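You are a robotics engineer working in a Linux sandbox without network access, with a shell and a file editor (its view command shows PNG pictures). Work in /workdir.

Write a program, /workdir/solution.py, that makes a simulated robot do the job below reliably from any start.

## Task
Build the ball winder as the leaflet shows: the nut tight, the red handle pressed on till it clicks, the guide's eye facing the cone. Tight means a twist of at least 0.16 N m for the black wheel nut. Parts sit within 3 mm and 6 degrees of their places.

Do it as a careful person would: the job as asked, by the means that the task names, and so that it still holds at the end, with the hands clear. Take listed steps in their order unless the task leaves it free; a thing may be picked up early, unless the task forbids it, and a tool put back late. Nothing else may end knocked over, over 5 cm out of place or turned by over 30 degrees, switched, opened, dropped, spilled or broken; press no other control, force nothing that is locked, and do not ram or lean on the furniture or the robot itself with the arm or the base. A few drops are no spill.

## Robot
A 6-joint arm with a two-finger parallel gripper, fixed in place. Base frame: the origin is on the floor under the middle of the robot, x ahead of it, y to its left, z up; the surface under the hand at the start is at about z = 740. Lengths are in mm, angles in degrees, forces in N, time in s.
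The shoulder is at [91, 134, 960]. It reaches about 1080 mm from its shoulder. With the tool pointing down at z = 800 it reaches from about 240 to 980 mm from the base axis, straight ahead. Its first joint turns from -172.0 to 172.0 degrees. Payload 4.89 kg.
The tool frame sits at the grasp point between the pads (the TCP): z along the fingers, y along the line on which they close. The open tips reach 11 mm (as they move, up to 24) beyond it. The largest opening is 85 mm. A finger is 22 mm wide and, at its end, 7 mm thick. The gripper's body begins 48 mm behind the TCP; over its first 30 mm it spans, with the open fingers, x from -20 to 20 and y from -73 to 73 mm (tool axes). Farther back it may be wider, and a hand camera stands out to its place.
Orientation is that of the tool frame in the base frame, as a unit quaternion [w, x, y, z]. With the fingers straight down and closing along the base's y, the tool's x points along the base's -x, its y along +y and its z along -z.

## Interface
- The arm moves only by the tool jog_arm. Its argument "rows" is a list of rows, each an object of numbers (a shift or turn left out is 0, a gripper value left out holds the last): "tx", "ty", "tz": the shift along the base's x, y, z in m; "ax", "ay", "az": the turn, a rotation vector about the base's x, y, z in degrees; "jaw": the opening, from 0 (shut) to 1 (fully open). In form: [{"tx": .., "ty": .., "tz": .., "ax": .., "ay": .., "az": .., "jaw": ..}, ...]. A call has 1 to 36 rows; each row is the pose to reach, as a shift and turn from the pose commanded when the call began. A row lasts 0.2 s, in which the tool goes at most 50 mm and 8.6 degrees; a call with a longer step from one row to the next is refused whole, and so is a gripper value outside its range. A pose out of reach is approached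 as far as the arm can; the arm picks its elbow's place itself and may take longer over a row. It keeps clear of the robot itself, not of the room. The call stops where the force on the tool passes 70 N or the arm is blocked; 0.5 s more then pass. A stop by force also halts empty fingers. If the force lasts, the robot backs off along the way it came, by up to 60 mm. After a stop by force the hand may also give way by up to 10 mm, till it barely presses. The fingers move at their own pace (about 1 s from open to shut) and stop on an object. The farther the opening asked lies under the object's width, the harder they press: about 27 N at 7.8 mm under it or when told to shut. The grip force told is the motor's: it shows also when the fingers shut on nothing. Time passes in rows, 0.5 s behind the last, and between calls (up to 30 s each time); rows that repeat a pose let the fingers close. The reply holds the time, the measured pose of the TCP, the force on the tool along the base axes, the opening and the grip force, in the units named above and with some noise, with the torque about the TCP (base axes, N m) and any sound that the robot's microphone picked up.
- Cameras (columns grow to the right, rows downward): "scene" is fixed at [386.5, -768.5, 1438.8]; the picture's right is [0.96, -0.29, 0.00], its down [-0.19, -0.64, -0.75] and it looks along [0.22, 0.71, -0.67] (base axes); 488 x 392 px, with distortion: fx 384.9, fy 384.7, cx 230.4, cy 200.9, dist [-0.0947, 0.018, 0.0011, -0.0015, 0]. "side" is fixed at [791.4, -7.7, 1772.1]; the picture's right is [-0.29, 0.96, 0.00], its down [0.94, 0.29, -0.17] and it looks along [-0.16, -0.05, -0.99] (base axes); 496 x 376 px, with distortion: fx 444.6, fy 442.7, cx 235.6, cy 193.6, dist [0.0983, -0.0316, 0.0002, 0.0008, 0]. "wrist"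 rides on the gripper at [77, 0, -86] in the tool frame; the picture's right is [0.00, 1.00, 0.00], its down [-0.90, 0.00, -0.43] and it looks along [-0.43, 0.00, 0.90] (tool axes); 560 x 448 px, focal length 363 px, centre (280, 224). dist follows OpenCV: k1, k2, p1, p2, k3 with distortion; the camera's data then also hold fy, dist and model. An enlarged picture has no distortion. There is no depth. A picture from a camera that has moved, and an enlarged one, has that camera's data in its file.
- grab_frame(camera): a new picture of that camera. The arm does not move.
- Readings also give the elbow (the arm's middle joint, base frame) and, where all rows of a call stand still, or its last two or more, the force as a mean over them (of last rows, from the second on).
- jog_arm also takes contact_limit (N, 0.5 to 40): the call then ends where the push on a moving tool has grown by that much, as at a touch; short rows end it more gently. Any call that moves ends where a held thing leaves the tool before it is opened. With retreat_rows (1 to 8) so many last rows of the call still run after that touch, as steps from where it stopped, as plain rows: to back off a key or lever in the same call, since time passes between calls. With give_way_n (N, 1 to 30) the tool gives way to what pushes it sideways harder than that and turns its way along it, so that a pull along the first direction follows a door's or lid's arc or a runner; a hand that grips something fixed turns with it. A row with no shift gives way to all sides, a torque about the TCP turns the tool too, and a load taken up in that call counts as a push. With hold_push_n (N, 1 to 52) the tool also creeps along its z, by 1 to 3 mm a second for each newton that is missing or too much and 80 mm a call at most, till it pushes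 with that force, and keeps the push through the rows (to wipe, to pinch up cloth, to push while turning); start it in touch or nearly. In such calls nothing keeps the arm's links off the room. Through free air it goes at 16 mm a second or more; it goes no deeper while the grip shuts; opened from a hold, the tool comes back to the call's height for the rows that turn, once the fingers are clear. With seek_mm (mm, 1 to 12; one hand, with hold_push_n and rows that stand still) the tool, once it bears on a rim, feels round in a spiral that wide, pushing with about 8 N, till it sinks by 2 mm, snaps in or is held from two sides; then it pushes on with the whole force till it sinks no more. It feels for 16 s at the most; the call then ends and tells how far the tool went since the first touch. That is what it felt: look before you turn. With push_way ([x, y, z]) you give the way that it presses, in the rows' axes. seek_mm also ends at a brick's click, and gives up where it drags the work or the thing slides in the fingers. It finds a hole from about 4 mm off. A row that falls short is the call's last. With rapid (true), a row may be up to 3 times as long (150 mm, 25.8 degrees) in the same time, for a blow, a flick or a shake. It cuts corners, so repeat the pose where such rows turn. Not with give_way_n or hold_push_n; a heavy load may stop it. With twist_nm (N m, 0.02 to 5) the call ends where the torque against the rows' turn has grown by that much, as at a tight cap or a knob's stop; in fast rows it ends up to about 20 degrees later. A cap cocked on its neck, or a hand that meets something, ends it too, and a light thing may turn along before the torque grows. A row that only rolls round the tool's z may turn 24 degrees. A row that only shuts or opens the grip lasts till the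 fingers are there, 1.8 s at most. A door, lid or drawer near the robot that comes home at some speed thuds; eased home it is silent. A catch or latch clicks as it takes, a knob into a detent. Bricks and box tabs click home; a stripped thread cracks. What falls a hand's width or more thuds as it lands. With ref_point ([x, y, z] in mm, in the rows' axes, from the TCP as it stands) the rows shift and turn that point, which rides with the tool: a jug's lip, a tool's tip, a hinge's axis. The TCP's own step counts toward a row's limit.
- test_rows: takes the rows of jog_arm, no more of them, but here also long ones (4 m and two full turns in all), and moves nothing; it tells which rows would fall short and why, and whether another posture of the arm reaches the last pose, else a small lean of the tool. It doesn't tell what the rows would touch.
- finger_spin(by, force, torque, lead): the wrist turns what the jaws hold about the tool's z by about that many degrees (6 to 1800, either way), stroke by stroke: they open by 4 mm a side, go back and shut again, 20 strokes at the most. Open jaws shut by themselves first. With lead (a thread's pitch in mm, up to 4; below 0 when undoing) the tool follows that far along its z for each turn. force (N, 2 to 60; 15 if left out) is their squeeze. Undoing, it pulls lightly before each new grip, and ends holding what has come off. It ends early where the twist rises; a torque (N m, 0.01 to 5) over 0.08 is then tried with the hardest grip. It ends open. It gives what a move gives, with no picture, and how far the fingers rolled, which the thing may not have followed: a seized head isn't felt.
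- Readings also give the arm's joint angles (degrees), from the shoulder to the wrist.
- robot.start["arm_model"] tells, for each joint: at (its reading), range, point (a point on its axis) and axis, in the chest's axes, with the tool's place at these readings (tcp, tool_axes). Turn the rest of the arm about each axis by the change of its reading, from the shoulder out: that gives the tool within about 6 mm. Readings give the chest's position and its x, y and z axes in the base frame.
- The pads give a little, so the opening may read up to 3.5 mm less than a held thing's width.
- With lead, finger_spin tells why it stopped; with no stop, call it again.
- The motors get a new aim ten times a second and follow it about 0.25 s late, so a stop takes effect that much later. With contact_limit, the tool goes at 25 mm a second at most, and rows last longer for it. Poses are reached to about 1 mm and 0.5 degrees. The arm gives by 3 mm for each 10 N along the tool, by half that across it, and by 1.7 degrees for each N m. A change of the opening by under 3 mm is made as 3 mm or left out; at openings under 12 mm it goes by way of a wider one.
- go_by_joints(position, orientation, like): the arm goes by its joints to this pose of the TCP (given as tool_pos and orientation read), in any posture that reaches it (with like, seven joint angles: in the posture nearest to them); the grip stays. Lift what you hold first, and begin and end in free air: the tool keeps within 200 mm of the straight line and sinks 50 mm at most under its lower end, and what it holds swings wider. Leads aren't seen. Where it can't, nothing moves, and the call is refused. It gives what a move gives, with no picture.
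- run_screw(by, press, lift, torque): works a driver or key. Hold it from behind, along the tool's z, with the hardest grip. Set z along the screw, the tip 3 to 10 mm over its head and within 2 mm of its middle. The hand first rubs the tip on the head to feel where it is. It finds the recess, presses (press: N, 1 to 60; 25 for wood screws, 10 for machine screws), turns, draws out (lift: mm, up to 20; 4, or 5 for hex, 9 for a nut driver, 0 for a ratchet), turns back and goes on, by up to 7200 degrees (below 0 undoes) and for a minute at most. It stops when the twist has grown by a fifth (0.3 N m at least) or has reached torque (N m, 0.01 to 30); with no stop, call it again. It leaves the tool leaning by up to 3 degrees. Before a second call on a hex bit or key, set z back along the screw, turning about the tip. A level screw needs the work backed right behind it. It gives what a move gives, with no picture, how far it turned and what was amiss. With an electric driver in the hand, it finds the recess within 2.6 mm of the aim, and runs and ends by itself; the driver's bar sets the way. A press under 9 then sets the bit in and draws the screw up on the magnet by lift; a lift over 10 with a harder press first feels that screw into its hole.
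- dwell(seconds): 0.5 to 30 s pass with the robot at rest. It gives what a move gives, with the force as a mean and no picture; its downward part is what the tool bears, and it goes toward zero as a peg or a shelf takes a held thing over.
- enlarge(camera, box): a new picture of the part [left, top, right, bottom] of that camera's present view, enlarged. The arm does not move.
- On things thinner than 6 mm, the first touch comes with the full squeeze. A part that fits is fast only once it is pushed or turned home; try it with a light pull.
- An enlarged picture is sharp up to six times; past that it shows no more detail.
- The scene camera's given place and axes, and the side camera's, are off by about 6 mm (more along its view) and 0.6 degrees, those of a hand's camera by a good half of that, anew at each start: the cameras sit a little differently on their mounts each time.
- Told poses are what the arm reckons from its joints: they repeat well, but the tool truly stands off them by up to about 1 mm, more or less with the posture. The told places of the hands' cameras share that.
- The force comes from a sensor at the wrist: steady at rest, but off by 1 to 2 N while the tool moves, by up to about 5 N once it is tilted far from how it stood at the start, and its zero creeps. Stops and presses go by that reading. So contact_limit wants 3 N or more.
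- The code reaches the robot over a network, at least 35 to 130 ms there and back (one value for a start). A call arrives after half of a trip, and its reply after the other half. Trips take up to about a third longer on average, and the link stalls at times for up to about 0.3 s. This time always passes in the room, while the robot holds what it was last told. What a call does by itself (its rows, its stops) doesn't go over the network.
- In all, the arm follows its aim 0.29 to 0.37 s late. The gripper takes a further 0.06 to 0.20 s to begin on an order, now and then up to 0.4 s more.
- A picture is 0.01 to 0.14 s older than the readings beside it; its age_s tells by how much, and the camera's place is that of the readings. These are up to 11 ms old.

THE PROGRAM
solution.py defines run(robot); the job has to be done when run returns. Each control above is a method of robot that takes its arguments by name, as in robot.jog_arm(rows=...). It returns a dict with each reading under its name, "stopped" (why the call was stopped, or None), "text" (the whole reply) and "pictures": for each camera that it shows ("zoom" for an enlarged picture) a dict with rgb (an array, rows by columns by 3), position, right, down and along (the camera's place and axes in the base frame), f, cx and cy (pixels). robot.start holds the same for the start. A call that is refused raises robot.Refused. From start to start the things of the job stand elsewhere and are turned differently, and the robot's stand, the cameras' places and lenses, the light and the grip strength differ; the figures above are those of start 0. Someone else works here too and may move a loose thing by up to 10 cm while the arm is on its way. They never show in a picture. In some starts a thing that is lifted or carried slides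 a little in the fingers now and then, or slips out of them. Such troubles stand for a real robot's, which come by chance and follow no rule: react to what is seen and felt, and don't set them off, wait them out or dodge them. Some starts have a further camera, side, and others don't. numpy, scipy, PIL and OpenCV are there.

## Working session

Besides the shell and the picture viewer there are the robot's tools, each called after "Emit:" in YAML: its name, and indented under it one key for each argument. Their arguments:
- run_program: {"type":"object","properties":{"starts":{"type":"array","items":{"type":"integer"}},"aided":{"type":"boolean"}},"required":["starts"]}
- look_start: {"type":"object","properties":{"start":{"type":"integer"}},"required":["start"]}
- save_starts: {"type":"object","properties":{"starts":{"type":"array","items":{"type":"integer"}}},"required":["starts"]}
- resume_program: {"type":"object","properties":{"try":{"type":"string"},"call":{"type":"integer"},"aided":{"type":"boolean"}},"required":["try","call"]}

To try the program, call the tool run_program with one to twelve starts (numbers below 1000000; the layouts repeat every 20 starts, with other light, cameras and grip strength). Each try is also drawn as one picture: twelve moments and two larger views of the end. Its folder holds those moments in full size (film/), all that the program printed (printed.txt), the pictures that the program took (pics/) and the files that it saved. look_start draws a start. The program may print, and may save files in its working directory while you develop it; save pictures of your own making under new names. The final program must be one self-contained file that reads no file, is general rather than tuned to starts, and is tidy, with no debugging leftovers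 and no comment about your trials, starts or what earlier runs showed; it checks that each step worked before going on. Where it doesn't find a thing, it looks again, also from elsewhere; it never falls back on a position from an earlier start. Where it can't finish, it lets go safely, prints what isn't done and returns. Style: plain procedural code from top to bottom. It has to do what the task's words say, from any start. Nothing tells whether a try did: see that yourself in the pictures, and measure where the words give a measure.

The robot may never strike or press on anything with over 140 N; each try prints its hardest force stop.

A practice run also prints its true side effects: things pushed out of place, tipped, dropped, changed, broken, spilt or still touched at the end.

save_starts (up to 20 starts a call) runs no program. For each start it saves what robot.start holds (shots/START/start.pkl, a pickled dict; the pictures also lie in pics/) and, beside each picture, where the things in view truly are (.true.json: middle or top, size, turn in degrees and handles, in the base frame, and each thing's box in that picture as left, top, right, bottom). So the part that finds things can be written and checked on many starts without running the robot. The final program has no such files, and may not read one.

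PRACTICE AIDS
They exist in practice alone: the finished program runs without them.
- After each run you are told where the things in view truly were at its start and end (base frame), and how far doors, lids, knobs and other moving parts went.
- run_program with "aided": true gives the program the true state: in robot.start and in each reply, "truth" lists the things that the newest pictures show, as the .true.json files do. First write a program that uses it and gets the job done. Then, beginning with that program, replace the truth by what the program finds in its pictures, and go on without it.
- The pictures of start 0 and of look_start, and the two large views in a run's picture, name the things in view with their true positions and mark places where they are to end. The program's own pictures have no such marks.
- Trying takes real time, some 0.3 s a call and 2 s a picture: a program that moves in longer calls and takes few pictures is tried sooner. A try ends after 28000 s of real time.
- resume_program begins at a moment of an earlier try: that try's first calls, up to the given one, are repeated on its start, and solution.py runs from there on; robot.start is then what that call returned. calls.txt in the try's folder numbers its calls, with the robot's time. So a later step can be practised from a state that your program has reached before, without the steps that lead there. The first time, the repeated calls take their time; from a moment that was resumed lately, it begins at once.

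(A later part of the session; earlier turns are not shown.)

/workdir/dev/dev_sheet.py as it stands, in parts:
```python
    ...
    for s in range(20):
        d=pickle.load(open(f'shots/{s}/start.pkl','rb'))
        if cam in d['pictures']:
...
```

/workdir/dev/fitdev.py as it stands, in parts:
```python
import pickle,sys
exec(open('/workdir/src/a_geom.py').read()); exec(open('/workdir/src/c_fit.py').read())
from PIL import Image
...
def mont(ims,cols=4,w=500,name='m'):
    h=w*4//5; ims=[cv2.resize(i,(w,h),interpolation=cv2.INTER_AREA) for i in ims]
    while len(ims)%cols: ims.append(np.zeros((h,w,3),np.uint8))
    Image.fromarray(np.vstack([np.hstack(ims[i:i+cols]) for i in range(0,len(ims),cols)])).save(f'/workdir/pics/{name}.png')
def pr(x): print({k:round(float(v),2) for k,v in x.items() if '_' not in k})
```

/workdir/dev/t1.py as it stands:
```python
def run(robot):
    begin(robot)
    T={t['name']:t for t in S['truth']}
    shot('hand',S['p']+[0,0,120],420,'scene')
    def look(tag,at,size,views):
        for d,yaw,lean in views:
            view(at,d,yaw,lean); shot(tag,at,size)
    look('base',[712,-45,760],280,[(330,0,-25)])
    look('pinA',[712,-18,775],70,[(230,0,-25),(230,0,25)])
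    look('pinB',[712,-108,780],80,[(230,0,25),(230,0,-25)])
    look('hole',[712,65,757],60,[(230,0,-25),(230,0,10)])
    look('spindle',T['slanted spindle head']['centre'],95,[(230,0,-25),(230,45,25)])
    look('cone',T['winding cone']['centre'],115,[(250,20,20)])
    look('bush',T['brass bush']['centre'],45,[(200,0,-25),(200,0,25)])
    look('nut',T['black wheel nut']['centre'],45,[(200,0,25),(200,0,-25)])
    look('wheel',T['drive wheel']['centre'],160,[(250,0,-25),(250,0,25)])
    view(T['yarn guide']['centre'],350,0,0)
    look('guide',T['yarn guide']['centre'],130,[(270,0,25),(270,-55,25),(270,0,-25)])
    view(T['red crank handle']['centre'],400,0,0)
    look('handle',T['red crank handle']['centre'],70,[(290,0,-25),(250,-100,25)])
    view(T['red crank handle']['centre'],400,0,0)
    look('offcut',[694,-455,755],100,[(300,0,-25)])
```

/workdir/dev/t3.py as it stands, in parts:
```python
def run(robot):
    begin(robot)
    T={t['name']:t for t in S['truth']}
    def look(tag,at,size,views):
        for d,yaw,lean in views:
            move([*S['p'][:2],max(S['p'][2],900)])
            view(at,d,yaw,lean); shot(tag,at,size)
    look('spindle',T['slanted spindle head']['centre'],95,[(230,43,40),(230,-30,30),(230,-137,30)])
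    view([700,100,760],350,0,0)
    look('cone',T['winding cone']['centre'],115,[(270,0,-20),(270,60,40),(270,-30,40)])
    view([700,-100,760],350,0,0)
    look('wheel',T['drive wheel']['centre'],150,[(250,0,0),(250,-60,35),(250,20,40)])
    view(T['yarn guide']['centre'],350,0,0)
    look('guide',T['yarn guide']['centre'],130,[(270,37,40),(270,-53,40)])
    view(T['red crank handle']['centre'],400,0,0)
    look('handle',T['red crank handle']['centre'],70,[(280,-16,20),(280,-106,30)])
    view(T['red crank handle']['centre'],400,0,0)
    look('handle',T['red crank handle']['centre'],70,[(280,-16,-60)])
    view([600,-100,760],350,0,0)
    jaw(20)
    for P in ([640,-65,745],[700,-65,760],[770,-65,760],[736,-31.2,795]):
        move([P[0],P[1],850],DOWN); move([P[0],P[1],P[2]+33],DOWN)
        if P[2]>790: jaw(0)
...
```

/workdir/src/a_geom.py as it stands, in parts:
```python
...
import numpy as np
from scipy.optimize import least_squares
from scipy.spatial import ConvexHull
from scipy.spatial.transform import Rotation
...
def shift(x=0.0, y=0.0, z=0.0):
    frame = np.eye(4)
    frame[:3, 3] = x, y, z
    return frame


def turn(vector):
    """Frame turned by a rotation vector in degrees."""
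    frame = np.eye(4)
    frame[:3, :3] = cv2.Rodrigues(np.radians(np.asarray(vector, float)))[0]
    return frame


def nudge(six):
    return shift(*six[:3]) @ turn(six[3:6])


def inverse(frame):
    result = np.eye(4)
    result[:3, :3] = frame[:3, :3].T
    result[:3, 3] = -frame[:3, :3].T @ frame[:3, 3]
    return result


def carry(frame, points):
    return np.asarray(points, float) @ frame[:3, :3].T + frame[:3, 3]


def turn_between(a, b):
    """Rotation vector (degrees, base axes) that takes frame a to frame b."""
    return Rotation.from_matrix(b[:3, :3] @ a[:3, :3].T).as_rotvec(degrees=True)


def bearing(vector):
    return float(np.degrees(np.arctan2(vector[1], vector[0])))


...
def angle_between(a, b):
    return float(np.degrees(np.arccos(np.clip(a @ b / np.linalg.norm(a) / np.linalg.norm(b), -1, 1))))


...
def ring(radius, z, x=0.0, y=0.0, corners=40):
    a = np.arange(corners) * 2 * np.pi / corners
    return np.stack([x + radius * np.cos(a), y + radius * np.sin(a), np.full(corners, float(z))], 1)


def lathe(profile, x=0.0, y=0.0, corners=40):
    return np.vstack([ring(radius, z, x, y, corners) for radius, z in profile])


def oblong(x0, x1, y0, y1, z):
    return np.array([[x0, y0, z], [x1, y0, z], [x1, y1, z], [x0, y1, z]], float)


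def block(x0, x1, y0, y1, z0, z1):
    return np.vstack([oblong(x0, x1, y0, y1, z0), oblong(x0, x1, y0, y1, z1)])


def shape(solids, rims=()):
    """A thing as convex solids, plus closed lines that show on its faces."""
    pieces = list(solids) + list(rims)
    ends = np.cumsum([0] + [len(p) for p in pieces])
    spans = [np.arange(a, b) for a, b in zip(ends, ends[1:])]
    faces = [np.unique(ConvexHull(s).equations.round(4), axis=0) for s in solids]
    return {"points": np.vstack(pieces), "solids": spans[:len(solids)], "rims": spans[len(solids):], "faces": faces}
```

View /workdir/pics/m.png

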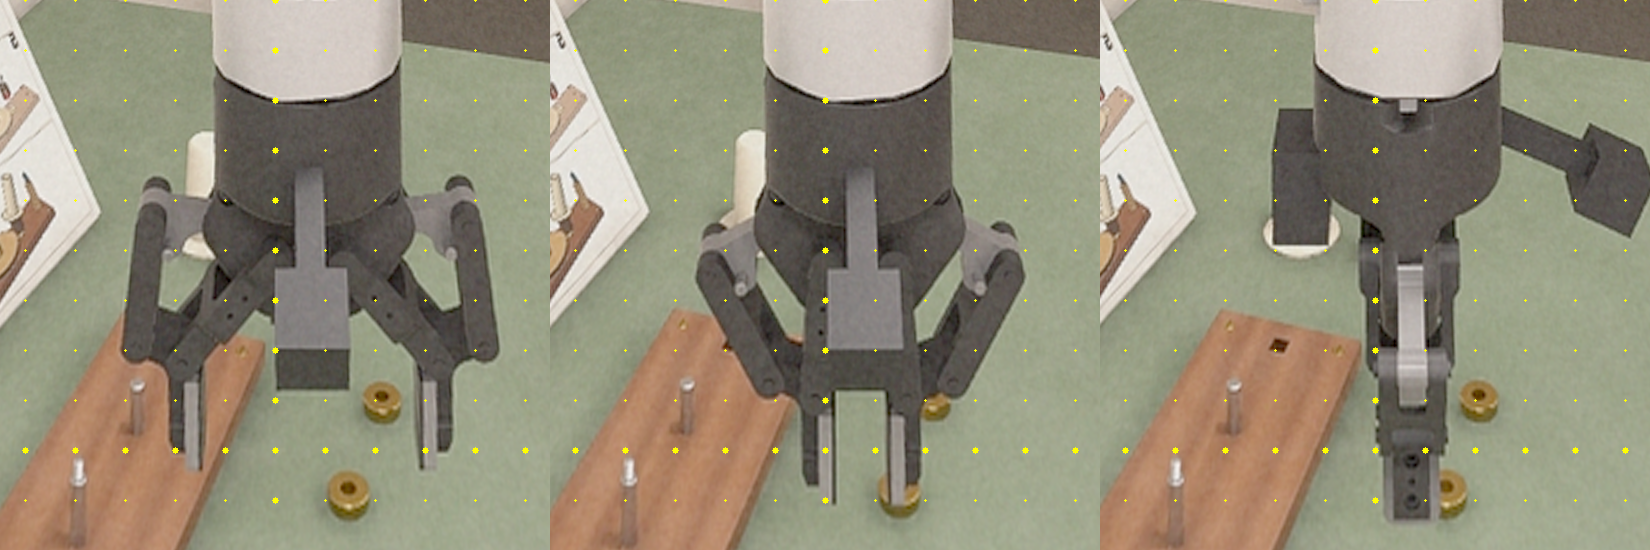

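```bash
cd /workdir && cat runs/007_start0/printed.txt | sed 's/  */ /g' | cut -c1-700
```

```text
big d [ 100. -50. -120.] err [ 0.1 -0.2 -0.4] rot [0. 0.11 0. ] 1.7
mid d [ 60. -40. 30.] err [ 0.1 0.2 -0. ] rot [0. 0. 0.] 3.0
mid d [-60. 40. -30.] err [0. 0. 0.3] rot [ 0. -0.11 0. ] 4.4
mid d [ 60. -40. 30.] err [-0.2 0.1 0.1] rot [0. 0.11 0. ] 5.6
mid d [-60. 40. -30.] err [-0.3 0.4 -0.2] rot [-0.11 -0.11 -0. ] 6.9
mid d [ 60. -40. 30.] err [ 0.4 -0.1 0.2] rot [0. 0.11 0. ] 8.2
mid d [-60. 40. -30.] err [-0.1 0.3 0.3] rot [-0.11 -0.11 -0. ] 9.5
mid+wait d [ 60. -40. 30.] err [0. 0.3 0.2] rot [0. 0. 0.] 11.3
mid+wait d [-60. 40. -30.] err [ 0.2 -0.2 0.4] rot [0. 0. 0.] 13.2
mid+wait d [ 60. -40. 30.] err [ 0. -0.5 -0.2] rot [0. 0. 0.] 15.1
mid+wait d [-60. 40. -30.] err [-0.3 -0.3 0.3] rot [0. 0. 0.] 17.0
slow d [ 60. -40. 30.] err [0.1 0.3 0.3] rot [0. 0. 0.] 21.7
slow d [-60. 40. -30.] err [ 0.1 -0.2 -0. ] rot [ 0. -0.11 0. ] 26.3
slow d [ 60. -40. 30.] err [ 0.2 0. -0.5] rot [0. 0. 0.] 31.0
slow d [-60. 40. -30.] err [-0.2 0. -0. ] rot [0. 0. 0.] 35.7
rot d [0. 0. 0.] err [-0.3 -0.2 -0.1] rot [0.27 0.16 0.02] 37.6
rot d [0. 0. 0.] err [-0.4 0.1 0.3] rot [ 0.23 -0.11 0. ] 39.4
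rot d [0. 0. 0.] err [-0.1 -0.2 -0.2] rot [0.2 0.02 0.03] 41.3
rot d [0. 0. 0.] err [-0.2 0.2 0.3] rot [ 0.23 -0.11 0.23] 43.2
small d [ 0.02 0.9 -3. ] err [ 0.28 0.1 -0. ] rot [0.11 0. 0.34] 44.1
small d [-0.71 0.9 -3. ] err [-0.01 -0.3 -0.4 ] rot [ 0.23 -0.11 0.34] 45.0
small d [-0.38 -0.15 -3. ] err [-0.14 -0.14 -0.4 ] rot [ 0.23 -0.11 0.34] 45.9
small d [ 0.66 -0.18 -3. ] err [-0.29 -0.06 -0.2 ] rot [ 0.23 -0.11 0.34] 46.8
small d [ 0.1 -0.94 -3. ] err [ 0.21 -0.32 -0. ] rot [ 0.23 -0.11 0.34] 47.6
small d [ 0.51 0.08 -3. ] err [-0.2 0.41 0.6 ] rot [ 0.11 -0.11 0.34] 48.5
small d [-0.34 0.58 -3. ] err [ 0.14 -0.27 0.6 ] rot [0.23 0. 0.34] 49.4
small d [-0.39 -0.09 -3. ] err [-0.36 0.22 0.3 ] rot [ 0.23 -0.11 0.34] 50.3
small d [-0.73 -0.19 -3. ] err [ 0.17 -0.58 0.3 ] rot [ 0.23 -0.11 0.34] 51.1
small d [-0.59 -0.48 -3. ] err [-0.14 0.39 0.3 ] rot [ 0.23 -0.11 0.34] 52.0
small d [ 0.5 -0.44 -3. ] err [ 0.16 0.23 -0.1 ] rot [0.23 0. 0.34] 52.9
small d [-0.03 0.96 -3. ] err [-0.71 -0.43 0.2 ] rot [ 0.23 -0.11 0.34] 53.9
small d [ 0.92 0.45 -3. ] err [-0.23 0.02 0.2 ] rot [ 0.11 -0.11 0.34] 54.9
small d [ 0.08 -0.45 -3. ] err [-0.21 0.16 -0. ] rot [ 0.11 -0.11 0.34] 55.8
small4 d [-0.68 0.94 4. ] err [ 0.16 -0.47 -0.2 ] rot [ 0.23 -0.11 0.34] 57.3
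small4 d [ 0.03 -0.77 -4. ] err [ 0.33 -0.01 0.4 ] rot [ 0.11 -0.11 0.34] 58.7
small4 d [0.25 0.55 4. ] err [-0.22 -0.16 0.5 ] rot [ 0.23 -0.11 0.34] 60.2
small4 d [ 0.23 0.83 -4. ] err [ 0.06 -0.19 0.5 ] rot [ 0.11 -0.11 0.34] 61.7
small4 d [-0.92 0.06 4. ] err [ 0.08 -0.15 0.5 ] rot [ 0.23 -0.11 0.34] 63.2
small4 d [-0.08 -0.88 -4. ] err [0.16 0.02 0.3 ] rot [ 0.23 -0.11 0.34] 64.6
small4 d [0.28 0.71 4. ] err [-0.02 0.22 0.4 ] rot [ 0.11 -0.11 0.34] 66.1
small4 d [ 0.19 -0.48 -4. ] err [-0.21 -0.4 -0. ] rot [ 0.23 -0.11 0.34] 67.6
small4 d [0.68 0.02 4. ] err [-0.19 -0.42 0.2 ] rot [0.23 0. 0.34] 69.1
small4 d [ 0.02 0.51 -4. ] err [ 0.39 -0.13 0.4 ] rot [ 0.11 -0.11 0.34] 70.6
contact d [ 0. 0. -20.] err [ 0.19 -0.03 0.1 ] rot [0.23 0. 0.34] 73.3
contact d [ 0. 0. 20.] err [ 0.09 -0.03 -0.4 ] rot [ 0.11 -0.11 0.34] 76.0
contact d [ 0. 0. -20.] err [-0.01 -0.13 0.3 ] rot [0.23 0. 0.34] 78.7
contact d [ 0. 0. 20.] err [ 0.39 -0.43 -0. ] rot [ 0.11 -0.11 0.34] 81.4
contact d [ 0. 0. -20.] err [ 0.19 -0.23 0.4 ] rot [0.23 0. 0.34] 84.0
contact d [ 0. 0. 20.] err [-0.41 -0.33 -0.2 ] rot [ 0.11 -0.11 0.34] 86.7
smallrot d [0. 0. 2.] err [-0.61 -0.03 0.2 ] rot [-0.06 -0.14 0.2 ] 87.6
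smallrot d [ 0. 0. -2.] err [-0.31 -0.13 -0.1 ] rot [-0.29 0.11 -0.05] 88.5
smallrot d [0. 0. 2.] err [-0.71 0.07 -0. ] rot [-0.16 -0.02 0.13] 89.3
smallrot d [ 0. 0. -2.] err [-0.11 0.07 0.4 ] rot [ 0.24 -0.09 0.15] 90.2
smallrot d [0. 0. 2.] err [-0.31 -0.23 -0. ] rot [ 0.19 -0.04 0.04] 91.1
smallrot d [ 0. 0. -2.] err [-0.11 -0.33 0.1 ] rot [0.13 0.04 0.21] 92.0
{'stopped': None, 'text': 'would fall short: row 2 (row 2: joint 3 at its end (1 is at the shoulder); short by 245.0 mm and 0.0 degrees; no clear posture reaches the last pose from here)', 'would fall short': 'row 2 (row 2: joint 3 at its end (1 is at the shoulder); short by 245.0 mm and 0.0 degrees; no clear posture reaches the last pose from here)', 'pictures': {}}
```

```bash
cd /workdir && cat > dev/col1.py <<'E'
import pickle,json,numpy as np,cv2
from PIL import Image
W=900
plot=np.full((2,W,W,3),255,np.uint8)
cols={'table':(0,160,0),'brass bush':(230,200,0),'drive wheel':(255,120,0),'slanted spindle head':(70,30,0),'winding cone':(170,170,255),'yarn guide':(0,200,255),'black wheel nut':(0,0,0),'red crank handle':(255,0,0),'drilled offcut':(255,0,255),'board':(140,0,140)}
rng=np.random.default_rng(0)
for s in range(20):
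    d=pickle.load(open(f'shots/{s}/start.pkl','rb'))
    for cam in ('wrist','side'):
        p=d['pictures'][cam]; im=cv2.GaussianBlur(p['rgb'].astype(np.float32),(0,0),.7)+4
        L=np.log(im); u=L[...,0]-L[...,1]; v=L[...,2]-L[...,1]
        g=(u<-.05)&(v<-.1)
        ref=np.median(L[g],0); L=L-ref; u=L[...,0]-L[...,1]; v=L[...,2]-L[...,1]; l=L[...,1]
        if cam=='wrist': print(s,np.exp(ref).round(),end='; ')
        def put(m,c,n):
            idx=np.flatnonzero(m); 
            if len(idx)==0: return
            for i in rng.choice(idx,n):
                cv2.circle(plot[0],(int(250+u.flat[i]*450),int(300-v.flat[i]*450)),1,c,-1)
                cv2.circle(plot[1],(int(250+u.flat[i]*450),int(300-l.flat[i]*300)),1,c,-1)
        put(cv2.erode(g.astype(np.uint8),np.ones((7,7)))>0,cols['table'],100)
        fg=cv2.erode((np.hypot(u,v)>.14).astype(np.uint8),np.ones((3,3)))>0
        for t in json.load(open(f'shots/{s}/pics/000_{cam}.true.json'))['things']:
            if 'box' in t and t['name'] in cols:
                a,b,c,e=t['box']
                if cam=='wrist' and e>290: continue
                if a<1 or b<1: continue
                m=np.zeros(u.shape,np.uint8); cv2.ellipse(m,((a+c)//2,(b+e)//2),((c-a)//2,(e-b)//2),0,0,360,1,-1)
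                put((m>0)&fg,cols[t['name']],40)
for k in (0,1):
    for a in np.arange(-.5,1.5,.25):
        cv2.line(plot[k],(int(250+a*450),0),(int(250+a*450),W),(200,200,200)); cv2.putText(plot[k],'%.2f'%a,(int(250+a*450),12),0,.4,(0,0,0))
    for a in np.arange(-2,1,.25):
        y=int(300-a*(450,300)[k]); cv2.line(plot[k],(0,y),(W,y),(200,200,200)); cv2.putText(plot[k],'%.2f'%a,(0,y),0,.4,(0,0,0))
for i,(n,c) in enumerate(cols.items()): cv2.putText(plot[1],n,(40,720+i*17),0,.5,c,2)
Image.fromarray(np.hstack(plot)).save('pics/m.png')
E
python3 dev/col1.py
```

```text
0 [142. 150. 111.]; 1 [126. 135.  99.]; 2 [121. 127.  90.]; 3 [111. 118.  89.]; 4 [160. 172. 126.]; 5 [81. 85. 58.]; 6 [142. 149. 110.]; 7 [121. 128.  92.]; 8 [101. 109.  81.]; 9 [118. 129.  92.]; 10 [115. 127.  98.]; 11 [126. 133.  90.]; 12 [126. 136. 102.]; 13 [160. 171. 132.]; 14 [142. 156. 122.]; 15 [141. 148. 108.]; 16 [nan nan nan]; 17 [119. 126.  91.]; 18 [125. 131.  95.]; 19 [131. 138. 100.]; 
numpy/_core/fromnumeric.py:3860: RuntimeWarning: Mean of empty slice.
  return _methods._mean(a, axis=axis, dtype=dtype,
numpy/_core/_methods.py:136: RuntimeWarning: invalid value encountered in divide
  ret = um.true_divide(
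```

View /workdir/pics/m.png

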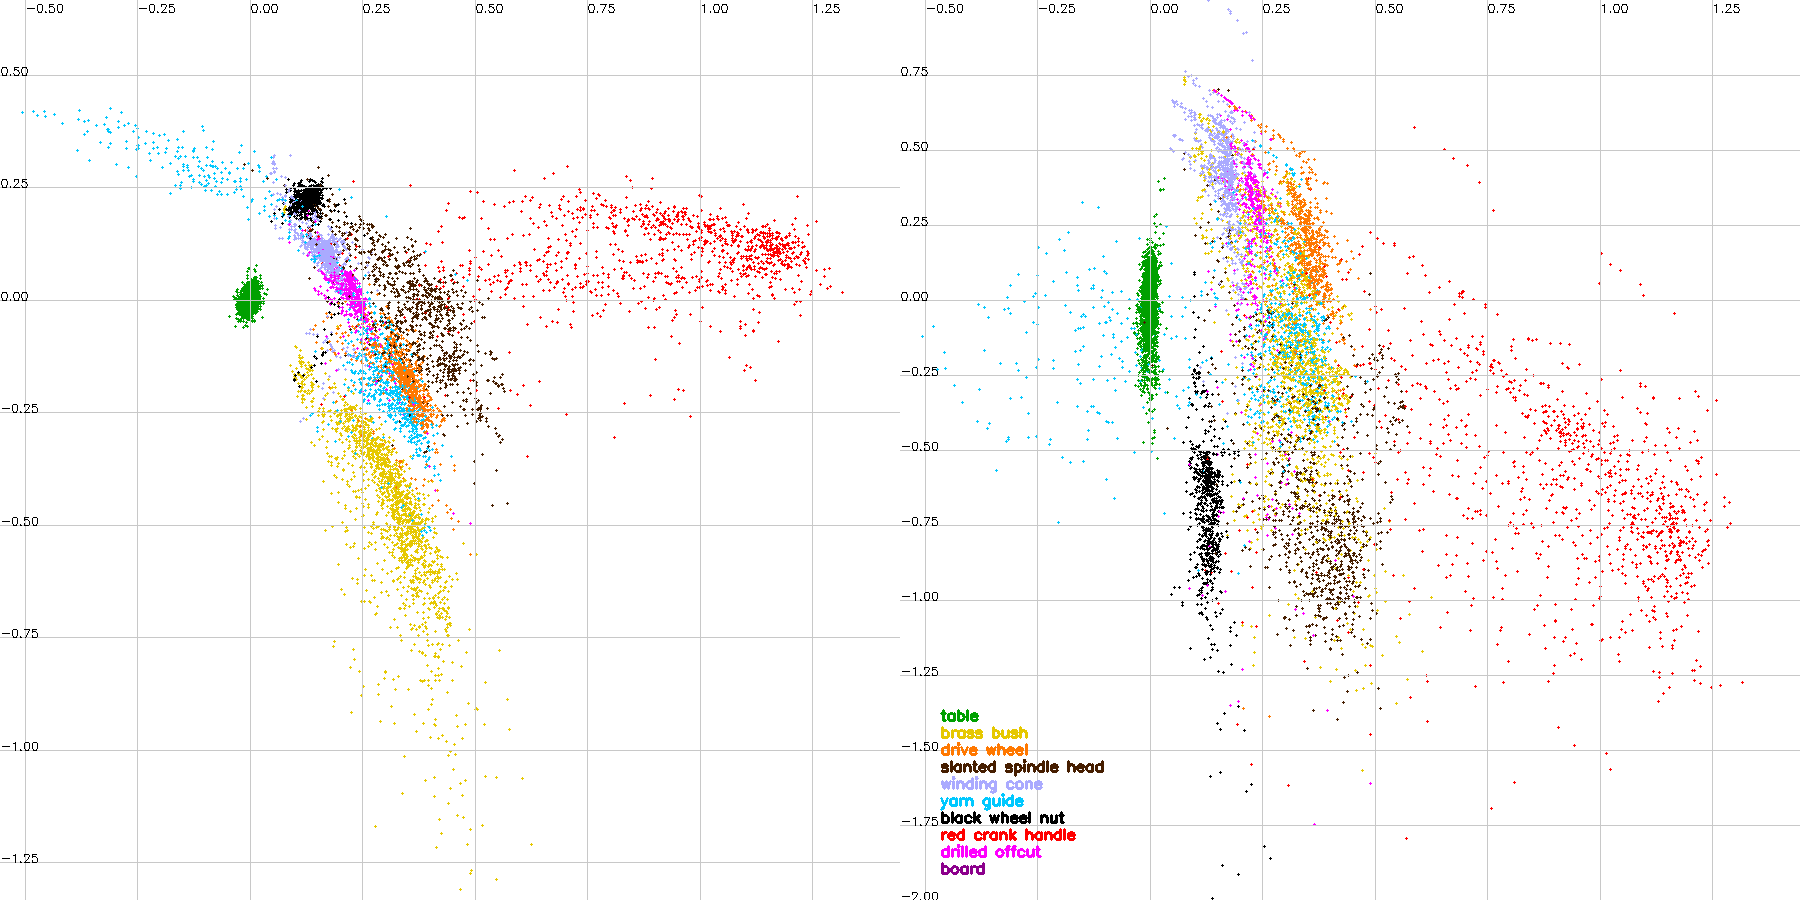

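```bash
cd /workdir && python3 - <<'E'
s=open('src/a_geom.py').read()
s=s.replace("from scipy.optimize import least_squares\n","")
i=s.index("def shape(")
s=s[:i]+'''def shape(solids, rims=()):
    """A thing as convex solids, plus closed lines that show on its faces."""
    pieces = list(solids) + list(rims)
    ends = np.cumsum([0] + [len(p) for p in pieces])
    spans = [np.arange(a, b) for a, b in zip(ends, ends[1:])]
    points = np.vstack(pieces)
    middle = (points.min(0) + points.max(0)) / 2
    return {"points": points, "solids": spans[:len(solids)], "rims": spans[len(solids):],
            "faces": [np.unique(ConvexHull(s).equations.round(5), axis=0) for s in solids],
            "middle": middle, "radius": np.linalg.norm(points - middle, axis=1).max()}


def distances(thing, points):
    """Distance of each point (thing's frame) from the thing; negative inside."""
    return np.min([(points @ faces[:, :3].T + faces[:, 3]).max(1) for faces in thing["faces"]], axis=0)


'''
open('src/a_geom.py','w').write(s)
s=open('src/c_fit.py').read()
s=s.replace("""    length = np.linalg.norm(step, axis=1) + 1e-9
    ends = np.cumsum(length)
    along = np.arange(0.5, ends[-1], max(1.5, ends[-1] / count / 2))
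""","""    length = np.linalg.norm(step, axis=1) + 1e-9
    ends = np.cumsum(length)
    along = np.arange(0.5, ends[-1], max(1.5, ends[-1] / count / 2))
""")
open('dev/c_fit_old.py','w').write(s)
E
sed -i 's#src/c_fit.py#dev/c_fit_old.py#' dev/fitdev.py
cat > src/b_kit.py <<'E'
# ---------------------------------------------------------------- the kit
# A part's frame sits in the middle of its underside, z up its axis.  The board's frame sits in the
# middle of its top face, y pointing from the wheel's pin to the guide's socket.

BOARD_HEIGHT = 18.0
WHEEL_PIN, SPINDLE_PIN, SOCKET = -55.2, 33.6, 117.05
SLANT = shift(z=42) @ turn(20 * Y)
CRANK = shift(42, 0, 13)


def slanted_rim(radius):
    rim = ring(radius, 0)
    rim[:, 2] = SLANT[2, 3] - rim[:, 0] * SLANT[0, 2] / SLANT[2, 2]
    return rim


def eye_ring():
    loops = [ring(11.55 + 2.65 * np.cos(a), 2.65 * np.sin(a), corners=28) for a in np.radians([-90, -45, 0, 45, 90])]
    return carry(shift(z=95.5) @ turn(90 * Y), np.vstack(loops))


BOARD = shape(
    [block(-60, 60, -140.2, 140.2, -BOARD_HEIGHT + 0.7, -1),
     lathe([(4.95, 0), (4.95, 33), (4, 33.9)], y=SPINDLE_PIN, corners=20),
     lathe([(4.95, 0), (4.95, 40.8), (4.5, 41.3)], y=WHEEL_PIN, corners=20),
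     lathe([(3, 39), (3, 51), (2.4, 51.6)], y=WHEEL_PIN, corners=16)],
    [oblong(-60, 60, -140.2, 140.2, -1), oblong(-6.25, 6.25, SOCKET - 6.25, SOCKET + 6.25, -0.9)]
    + [ring(4.15, 0, 46.05 * a, 125.05 * b, 16) for a in (1, -1) for b in (1, -1)])
CRANK_PIN = shape([lathe([(3.9, 13), (3.9, 35.3), (3.2, 36)], x=42, corners=16)], [ring(3.2, 36, x=42, corners=16)])

SHAPES = {
    "bush": shape([lathe([(13.5, 0), (14, 0.5), (14, 9.5), (13.5, 10)])],
                  [ring(5.27, 10), ring(5.27, 0), ring(13.6, 10)]),
    "wheel": shape([lathe([(69.7, 3.3), (69.7, 13)], corners=64), lathe([(17, 0), (17, 29.6), (16.5, 30)]),
                    CRANK_PIN["points"][CRANK_PIN["solids"][0]]],
                   [ring(69.6, 13, corners=64), ring(16.8, 30), ring(17, 13), ring(5, 30)]),
    "nut": shape([lathe([(14.1, 3.3), (14.1, 13), (13, 14)]), lathe([(7, 0), (7, 5)], corners=20)],
                 [ring(3.3, 14, corners=20), ring(13, 14)]),
    "spindle": shape([np.vstack([ring(17.7, 0), slanted_rim(17.7)]),
                      carry(SLANT, lathe([(5, 0), (5, 29), (4, 30)], corners=20))], [slanted_rim(17.7)]),
    "cone": shape([lathe([(34, 0), (34, 3)]), lathe([(19, 3), (15.5, 82.3), (13.3, 85.3)])], [ring(34, 3)]),
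    "handle": shape([lathe([(10.7, 0), (11, 0.5), (11, 31)]),
                     lathe([(9, 15), (11, 29.7), (12.5, 42), (10.9, 47.8), (6.5, 50.8)])],
                    [ring(10.9, 0), ring(4.2, 0, corners=20)]),
    "guide": shape([block(-6, 6, -6, 6, 0, 15), block(-8.85, 8.85, -8.85, 8.85, 14.1, 82.4), eye_ring()]),
    "offcut": shape([block(-35, 35, -35, 35, 0, 22)], [oblong(-35, 35, -35, 35, 22)]),
    "leaflet": shape([np.vstack([oblong(0, 193, -210, 210, 0), oblong(135, 140, -210, 210, 265)])]),
}


def lying(tilt, spin=0.0):
    return turn(tilt * Y) @ turn(spin * Z)


# rests: the ways a thing can lie, the usual one first.  grip: height on the axis where the pads bear,
# and how far the finger tips reach past it.  entry: the length of travel on its pin or in its socket.
PARTS = {
    "bush": {"colours": ["brass"], "rests": [lying(0), lying(90)], "round": True,
             "width": 28, "grip": (5.0, 3.0), "entry": 34},
    "wheel": {"colours": ["beech"], "rests": [lying(0)], "round": False,
              "width": 34, "grip": (22.0, 6.5), "entry": 41.6},
    "nut": {"colours": ["black"], "rests": [lying(0), lying(90), lying(180)], "round": True,
            "width": 28, "grip": (8.5, 4.5), "entry": 10.3},
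    "spindle": {"colours": ["walnut"], "rests": [lying(0)] + [lying(90, a) for a in range(0, 360, 45)], "round": False,
                "width": 35.5, "grip": (27.0, 10.0), "entry": 24},
    "cone": {"colours": ["cream"], "rests": [lying(0), lying(103)], "round": True,
             "width": 34, "grip": (52.0, 17.0), "entry": 30},
    "handle": {"colours": ["red"], "rests": [lying(88), lying(0), lying(180)], "round": True,
               "width": 23, "grip": (30.0, 14.0), "entry": 23},
    "guide": {"colours": ["beech", "blue"], "rests": [lying(0), lying(90), lying(87, 90)], "round": False,
              "width": 18, "grip": (72.0, 8.0), "entry": 14},
    "offcut": {"colours": ["pine", "cream"], "rests": [lying(0)], "round": False},
}

# Colours as seen against the bench: log(red / green), log(blue / green), log(green); a spread for each.
COLOURS = {
    "bench": [((0, 0, -0.15), (0.03, 0.045, 0.5))],
    "brass": [((0.33, -0.55, -0.2), (0.07, 0.2, 0.4)), ((0.17, -0.28, 0.4), (0.07, 0.12, 0.3)),
              ((0.2, -0.6, -0.6), (0.08, 0.25, 0.4))],
    "beech": [((0.34, -0.18, 0.1), (0.045, 0.07, 0.3)), ((0.25, -0.1, 0.5), (0.05, 0.07, 0.15))],
    "pine": [((0.22, 0.0, 0.25), (0.03, 0.05, 0.25))],
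    "cream": [((0.14, 0.13, 0.45), (0.04, 0.07, 0.25))],
    "black": [((0.12, 0.22, -0.75), (0.04, 0.06, 0.35))],
    "walnut": [((0.4, -0.05, -0.9), (0.11, 0.15, 0.25))],
    "red": [((1.05, 0.1, -0.6), (0.18, 0.1, 0.4))],
    "blue": [((-0.2, 0.33, -0.15), (0.2, 0.09, 0.35))],
    "teak": [((0.57, -0.05, -0.25), (0.08, 0.09, 0.25))],
}

# The job in the leaflet's order: name, kind of part, place on the board.
WHEEL_SEAT = shift(0, WHEEL_PIN, 10) @ turn(-90 * Z)
SPINDLE_SEAT = shift(0, SPINDLE_PIN, 10) @ turn(90 * Z)
STEPS = [
    ("spindle's bush", "bush", shift(0, SPINDLE_PIN, 0)),
    ("wheel's bush", "bush", shift(0, WHEEL_PIN, 0)),
    ("wheel", "wheel", WHEEL_SEAT),
    ("nut", "nut", shift(0, WHEEL_PIN, 41.3)),
    ("spindle", "spindle", SPINDLE_SEAT),
    ("cone", "cone", SPINDLE_SEAT @ SLANT),
    ("handle", "handle", WHEEL_SEAT @ CRANK),
    ("guide", "guide", shift(0, SOCKET, -14) @ turn(90 * Z)),
]


E
cat > src/c_fit.py <<'E'
# ---------------------------------------------------------------- fitting shapes to pictures


def pixels(view, points):
    """Pixel places of points given in the camera's frame."""
    return points[..., :2] / np.maximum(points[..., 2:], 1.0) * view["f"] + view["middle"]


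def sample(image, places):
    flat = places.reshape(-1, places.shape[-2], 2).astype(np.float32)
    values = cv2.remap(image, flat[..., 0], flat[..., 1], cv2.INTER_LINEAR, borderMode=cv2.BORDER_REPLICATE)
    return values.reshape(places.shape[:-1] + image.shape[2:])


def hidden(points, thing, pose, margin):
    """Which points (camera's frame) the thing covers, grown by the margin."""
    back = inverse(pose)
    local, eye = carry(back, points), back[:3, 3]
    covered = np.zeros(len(points), bool)
    for faces in thing["faces"]:
        near = faces[:, :3] @ eye + faces[:, 3] - margin
        far = local @ faces[:, :3].T + faces[:, 3] - margin
        cut = near / np.where(np.abs(near - far) < 1e-9, 1e-9, near - far)
        enter = np.where(near > 0, np.where(far > 0, 2.0, cut), 0.0).max(1)
        leave = np.where((near <= 0) & (far > 0), cut, 1.0).min(1)
        covered |= enter < leave
    return covered


def outline(thing, pose, view, covers):
    """Points (thing's frame) on the edges that the camera should see, and their normals in the picture."""
    flat = pixels(view, carry(pose, thing["points"]))
    loops = [span[cv2.convexHull(flat[span].astype(np.float32), returnPoints=False).ravel()]
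             for span in thing["solids"]] + thing["rims"]
    first, second = np.concatenate(loops), np.concatenate([np.roll(loop, -1) for loop in loops])
    step = flat[second] - flat[first]
    length = np.linalg.norm(step, axis=1) + 1e-9
    ends = np.cumsum(length)
    along = np.arange(0.0, ends[-1], max(np.clip(ends[-1] / 500, 1.0, 5.0), ends[-1] / 4000))
    index = np.searchsorted(ends, along)
    share = (1 - (ends[index] - along) / length[index])[:, None]
    points = thing["points"][first[index]] * (1 - share) + thing["points"][second[index]] * share
    normal = (step / length[:, None])[index][:, ::-1] * [1, -1]
    ahead = carry(pose, points)
    place = pixels(view, ahead)
    seen = (place > 3).all(1) & (place < view["size"] - 4).all(1) & (ahead[:, 2] > 30)
    seen[seen] = ~hidden(ahead[seen], thing, pose, -0.25)
    for other, other_pose, margin in covers:
        seen[seen] = ~hidden(ahead[seen], other, other_pose, margin)
    return points[seen], normal[seen]


def contrast(view, places, normal, blur):
    """Colour step across the normals; places is (..., points, 2)."""
    if blur not in view["slopes"]:
        smooth = cv2.GaussianBlur(view["lab"], (0, 0), blur)
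        view["slopes"][blur] = [cv2.Sobel(smooth, cv2.CV_32F, k, 1 - k, scale=blur / 3.2) for k in (1, 0)]
    across, down = view["slopes"][blur]
    return np.linalg.norm(sample(across, places) * normal[:, :1] + sample(down, places) * normal[:, 1:], axis=-1)


def nearest_edges(view, place, normal, reach):
    """Offset along each normal to the best edge within reach (pixels), and a weight for it."""
    offsets = np.arange(-np.ceil(reach) - 1, np.ceil(reach) + 1.1, 0.5)
    power = contrast(view, place + offsets[:, None, None] * normal, normal, 1.0)
    inner = power[1:-1]
    peaks = (inner >= power[:-2]) & (inner > power[2:])
    merit = np.sqrt(inner) * peaks * np.exp(-0.5 * (offsets[1:-1, None] / reach) ** 2)
    best, column = merit.argmax(0) + 1, np.arange(len(place))
    before, top, after = (power[np.clip(best + k, 0, len(offsets) - 1), column] for k in (-2, 0, 2))
    offset = offsets[best] + np.clip(0.5 * (before - after) / np.minimum(before - 2 * top + after, -1e-6), -1, 1)
    return offset, np.clip((top - 1.8) / 5.0, 0, 1) * (merit.max(0) > 0)


def linearise(thing, view, placing, x, covers):
    """The outline's pixels and normals, their change with each unknown, and the size of a pixel in mm."""
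    pose = placing(x, view)
    points, normal = outline(thing, pose, view, covers(view))
    if len(points) < 12:
        return None
    ahead = carry(pose, points)
    place = pixels(view, ahead)
    change = [pixels(view, carry(placing(x + 0.01 * unit, view), points)) - place for unit in np.eye(len(x))]
    return place, normal, np.array(change) / 0.01, ahead[:, 2].mean() / view["f"]


def rough_fit(thing, view, placing, spread, covers):
    """Random search for the unknowns that lay the outline on the strongest edges."""
    draws = np.random.default_rng(0).uniform(-1, 1, (900, len(spread)))
    draws[0] = 0
    x = np.zeros(len(spread))
    for width, blur_mm in ((2.0, 1.2), (0.8, 0.7), (0.3, 0.4)):
        line = linearise(thing, view, placing, x, covers)
        if line is None:
            break
        place, normal, change, scale = line
        thin = slice(None, None, 1 + len(place) // 160)
        steps = draws * spread * width
        moved = place[thin] + np.einsum("hk,knc->hnc", steps, change[:, thin])
        power = contrast(view, moved, normal[thin], float(np.clip(round(blur_mm / scale), 1, 8)))
        stray = (((x + steps) / np.maximum(spread, 1e-6)) ** 2).sum(1)
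        x = x + steps[((power / (power + 12.0)).mean(1) - 0.002 * stray).argmax()]
    return x


def fine_fit(thing, views, placing, spread, covers, x=None, reaches=(1.5, 1.0, 0.7, 0.5, 0.5)):
    """Robust least squares on the edges; gives the unknowns and the share of the outline that lies on edges."""
    spread = np.maximum(spread, 1e-4)
    x = np.zeros(len(spread)) if x is None else x
    quality = 0.0
    for reach in reaches:
        slopes, gaps, weights, slack = [], [], [], []
        for view in views:
            line = linearise(thing, view, placing, x, covers)
            if line is None:
                continue
            place, normal, change, scale = line
            offset, weight = nearest_edges(view, place, normal, max(reach / scale, 1.5))
            slopes.append((change * normal).sum(2).T * scale)
            gaps.append(offset * scale)
            weights.append(weight)
            slack.append(np.full(len(place), max(0.4, scale)))
        if not gaps:
            return x, 0.0
        slopes, gaps, weights, slack = map(np.concatenate, (slopes, gaps, weights, slack))
        noise = np.maximum(reach, slack) / 2.5
        step = np.zeros(len(x))
        for _ in range(6):
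            trust = weights / (noise ** 2 + (gaps - slopes @ step) ** 2) * 40 * len(views) / len(gaps)
            step = np.linalg.solve((slopes.T * trust) @ slopes + np.diag(spread ** -2.0),
                                   (slopes.T * trust) @ gaps - x / spread ** 2)
        x = x + step
        quality = float(np.mean((weights > 0.15) & (np.abs(gaps - slopes @ step) < slack)))
    return x, quality


def refine(thing, view, pose, spread, axes=None, others=(), rough=True):
    """Better pose (base frame) of a thing in one picture, and how well it fits.

    spread: how far it may shift (mm) and turn (degrees) in the given frame, by default the base's axes at
    its middle.  others: (shape, pose) of things that may stand in front of it.
    """
    axes = shift(*carry(pose, thing["middle"])) if axes is None else axes
    before, after = inverse(view["eye"]) @ axes, inverse(axes) @ pose
    covered = view["covers"] + [(other, inverse(view["eye"]) @ at, 0.6) for other, at in others]
    spread = np.asarray(spread, float)

    def placing(x, _):
        return before @ nudge(x) @ after

    starts = [np.zeros(6)] + ([rough_fit(thing, view, placing, spread, lambda _: covered)] if rough else [])
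    x, quality = max((fine_fit(thing, [view], placing, spread, lambda _: covered, start) for start in starts),
                     key=lambda result: result[1])
    return axes @ nudge(x) @ after, quality


E
cat > src/d_arm.py <<'E'
# ---------------------------------------------------------------- the arm and its hand

DOWN = np.diag([-1.0, 1.0, -1.0, 1.0])
CAMERA = shift(77, 0, -86) @ turn(-25.5 * Y) @ turn(90 * Z)
SHOULDER = np.array([60.0, 0.0, 960.0])
UPPER_ARM, FOREARM = 425.0, 392.0
ROLL_LIMIT = 168.0
OPEN = 85.0


class Trouble(Exception):
    """A step went wrong and has to be begun again."""


def tip_reach(width):
    """How far the finger tips stand past the TCP."""
    return float(np.interp(width, [0, 18, 28, 36, 45, 60, 85], [23.8, 24.0, 23.5, 22.8, 21.6, 18.9, 11.2]))


def beads(start, end, radius):
    count = 2 + int(np.linalg.norm(np.subtract(end, start)) / radius / 1.1)
    return np.column_stack([np.linspace(start, end, count), np.full(count, radius)])


@functools.lru_cache(maxsize=64)
def hand_beads(width):
    """The hand as spheres (x, y, z, radius) in the tool's frame."""
    half, tip = width / 2, tip_reach(width)
    finger = [beads((-9, half + y, tip - 2), (9, half + y, tip - 2), 2.0) for y in (2, 5)]
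    for side in (1, -1):
        finger += [beads((7.5 * side, half + 3.5, tip - 5), (7.5 * side, half + 3.5, tip - 38), 3.6),
                   beads((4.5 * side, half + 7, tip - 12), (4.5 * side, half + 7, tip - 38), 7.0),
                   beads((6 * side, half + 9, tip - 47), (6 * side, half + 20, tip - 53), 12.5),
                   beads((6 * side, half + 20, tip - 53), (6 * side, 52, -72 - 0.3 * width), 13.5)]
    finger = np.vstack(finger)
    body = [beads((0, -22, -68), (0, 22, -68), 21), beads((0, 0, -108), (0, 0, -180), 41),
            beads((35, 0, -130), (85, 0, -105), 10), beads((86, 0, -103), (86, 0, -105), 25),
            beads((-42, 0, -98), (-42, 0, -122), 24)]
    return np.vstack([finger, finger * [1, -1, 1, 1]] + body)


def finger_shape(width):
    """What the fingers hide from the hand's camera."""
    half, tip = width / 2, tip_reach(width)
    pad = np.vstack([oblong(-11, 11, half, half + 7, tip), oblong(-11, 11, half, half + 13.5, tip - 7),
                     oblong(-11, 11, half, half + 13.5, tip - 38)])
    links = np.vstack([oblong(-15, 15, half - 1, half + 15, tip - 36), oblong(-20, 20, half - 2, half + 34, tip - 48),
                       oblong(-20, 20, 5, 70, -75)])
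    return shape([piece * [1, side, 1] for piece in (pad, links) for side in (1, -1)])


def wrist_axes(position, axis):
    """The wrist's centre, the direction of the arm's level joints, and the wrist's link, for a TCP and tool axis."""
    wrist = position - 242 * axis
    span = max(np.hypot(*(wrist - SHOULDER)[:2]), 135.0)
    swing = np.radians(bearing(wrist - SHOULDER)) - np.arcsin(134 / span)
    side = np.array([-np.sin(swing), np.cos(swing), 0.0])
    link = np.cross(axis, side)
    return wrist, side, link / max(np.linalg.norm(link), 1e-6)


def wrist_roll(tool):
    """The last joint's angle at this pose."""
    link = wrist_axes(tool[:3, 3], tool[:3, 2])[2]
    return float(np.degrees(np.arctan2(link @ tool[:3, 1], -link @ tool[:3, 0])))


def rolled_tool(position, axis, roll):
    link = wrist_axes(position, axis)[2]
    tool = shift(*position)
    tool[:3, :3] = np.column_stack([-link, np.cross(link, axis), axis])
    return tool @ turn(roll * Z)


def arm_beads(tool):
    """The wrist and forearm as spheres in the base frame; None where the pose is out of easy reach."""
    axis = tool[:3, 2]
    wrist, side, link = wrist_axes(tool[:3, 3], axis)
    end = wrist - 100 * link - 127 * side
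    line = end - SHOULDER - 7 * side
    stretch = np.linalg.norm(line)
    if not 230 < stretch < 808 or abs(axis @ side) > 0.88 or abs(wrist_roll(tool)) > ROLL_LIMIT:
        return None
    part = (stretch ** 2 + UPPER_ARM ** 2 - FOREARM ** 2) / (2 * stretch)
    elbow = end - line + (part * line + np.sqrt(UPPER_ARM ** 2 - part ** 2) * np.cross(line, side)) / stretch
    return np.vstack([beads(wrist + 50 * axis, wrist - 20 * axis, 46), beads(wrist, wrist - 120 * link, 46),
                      beads(wrist - 100 * link, end - 20 * side, 50), beads(end, elbow, 46)])


def room_left(spheres, things):
    """Least gap between spheres (base frame) and things given as (shape, pose)."""
    least = 200.0
    for thing, pose in things:
        local = carry(inverse(pose), spheres[:, :3])
        near = np.linalg.norm(local - thing["middle"], axis=1) - thing["radius"] - spheres[:, 3] < least
        if near.any():
            least = min(least, (distances(thing, local[near]) - spheres[near, 3]).min())
    return least


def placed(frame, spheres):
    return np.column_stack([carry(frame, spheres[:, :3]), spheres[:, 3]])


def clearance(world, tool, width, things, load=None):
    """Least gap of hand, arm and load to the things, and to the bench; both negative if out of reach."""
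    arm = arm_beads(tool)
    if arm is None:
        return -100.0, -100.0
    hand = hand_beads(round(width))
    spheres = np.vstack([arm, placed(tool, hand if load is None else np.vstack([hand, load]))])
    return room_left(spheres, things), (spheres[:, 2] - spheres[:, 3]).min() - world["bench"]


def filling(thing):
    """Spheres that fill a thing."""
    low, high = thing["points"].min(0), thing["points"].max(0)
    grid = np.stack(np.meshgrid(*[np.linspace(a + 4, b - 4, 2 + int((b - a) / 11)) for a, b in zip(low, high)]), -1)
    grid = grid.reshape(-1, 3)
    grid = grid[distances(thing, grid) < 1]
    return np.column_stack([grid, np.full(len(grid), 5.0)])


def obstacles(world, but=None):
    things = [(SHAPES[thing["kind"]], thing["pose"]) for thing in world["loose"] if thing is not but]
    things += [(SHAPES[thing["kind"]], thing["pose"]) for thing in world["built"].values() if thing is not but]
    if world["leaflet"] is not None:
        things.append((SHAPES["leaflet"], world["leaflet"]))
    return things + ([(BOARD, world["board"])] if world["board"] is not None else [])


# ---------------------------------------------------------------- moving


def note(world, reply, aim=None):
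    """Take the readings of a reply; aim is the pose that was commanded, if the call ran to its end."""
    w, x, y, z = reply["orientation"]
    tool = shift(*reply["tool_pos"])
    tool[:3, :3] = Rotation.from_quat([x, y, z, w]).as_matrix()
    if aim is None or reply["stopped"] or np.linalg.norm((tool - aim)[:3, 3]) > 4:
        aim = tool
    else:
        position = 0.8 * aim[:3, 3] + 0.2 * tool[:3, 3]
        aim = turn(0.5 * turn_between(aim, tool)) @ aim
        aim[:3, 3] = position
    world.update(tool=tool, aim=aim, width=reply["width"], force=np.array(reply["ft_force"]), reply=reply)
    return reply


def row(origin, pose):
    values = [*(pose - origin)[:3, 3] / 1000, *turn_between(origin, pose)]
    return dict(zip(("tx", "ty", "tz", "ax", "ay", "az"), map(float, values)))


def follow(world, poses, **options):
    """Run through poses, one for each row, in as many calls as that takes."""
    while True:
        rows = []
        for pose in poses[:36]:
            if rows and np.linalg.norm(turn_between(world["aim"], pose)) > 160:
                break
            rows.append(row(world["aim"], pose))
        reply = note(world, world["robot"].jog_arm(rows=rows, **options), poses[len(rows) - 1])
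        poses = poses[len(rows):]
        if reply["stopped"] or not poses:
            return reply


def straight(start, goal, pace=30.0, eased=True):
    """Poses on the straight way between two poses, at most pace mm apart."""
    way, spin = (goal - start)[:3, 3], turn_between(start, goal)
    count = max(np.linalg.norm(way) / pace, np.linalg.norm(spin) / 7.0, 0.01)
    poses = []
    for share in shares(count, eased):
        pose = turn(share * spin) @ start
        pose[:3, 3] = start[:3, 3] + share * way
        poses.append(pose)
    return poses


def shares(count, eased=True):
    """Fractions of a way of count full steps, with a soft start and end."""
    steps = np.ones(int(np.ceil(count)))
    if eased:
        steps = np.concatenate([[0.4], steps, [0.55, 0.2]])
    return np.cumsum(steps) / steps.sum()


def swing(start, goal, pace):
    """Poses between two poses, with the last joint turning the way that stays inside its range."""
    way, roll = (goal - start)[:3, 3], wrist_roll(start)
    rolling = wrist_roll(goal) - roll
    tipping = np.cross(start[:3, 2], goal[:3, 2])
    tipping *= angle_between(start[:3, 2], goal[:3, 2]) / max(np.linalg.norm(tipping), 1e-9)
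    count = max(np.linalg.norm(way) / pace, abs(rolling) / 7.5, 0.01)
    while True:
        poses = [rolled_tool(start[:3, 3] + share * way, carry(turn(share * tipping), start[:3, 2]),
                             roll + share * rolling) for share in shares(count)]
        if max(np.linalg.norm(turn_between(a, b)) for a, b in zip([start] + poses, poses)) < 7.9:
            return poses
        count = count * 1.15 + 0.5


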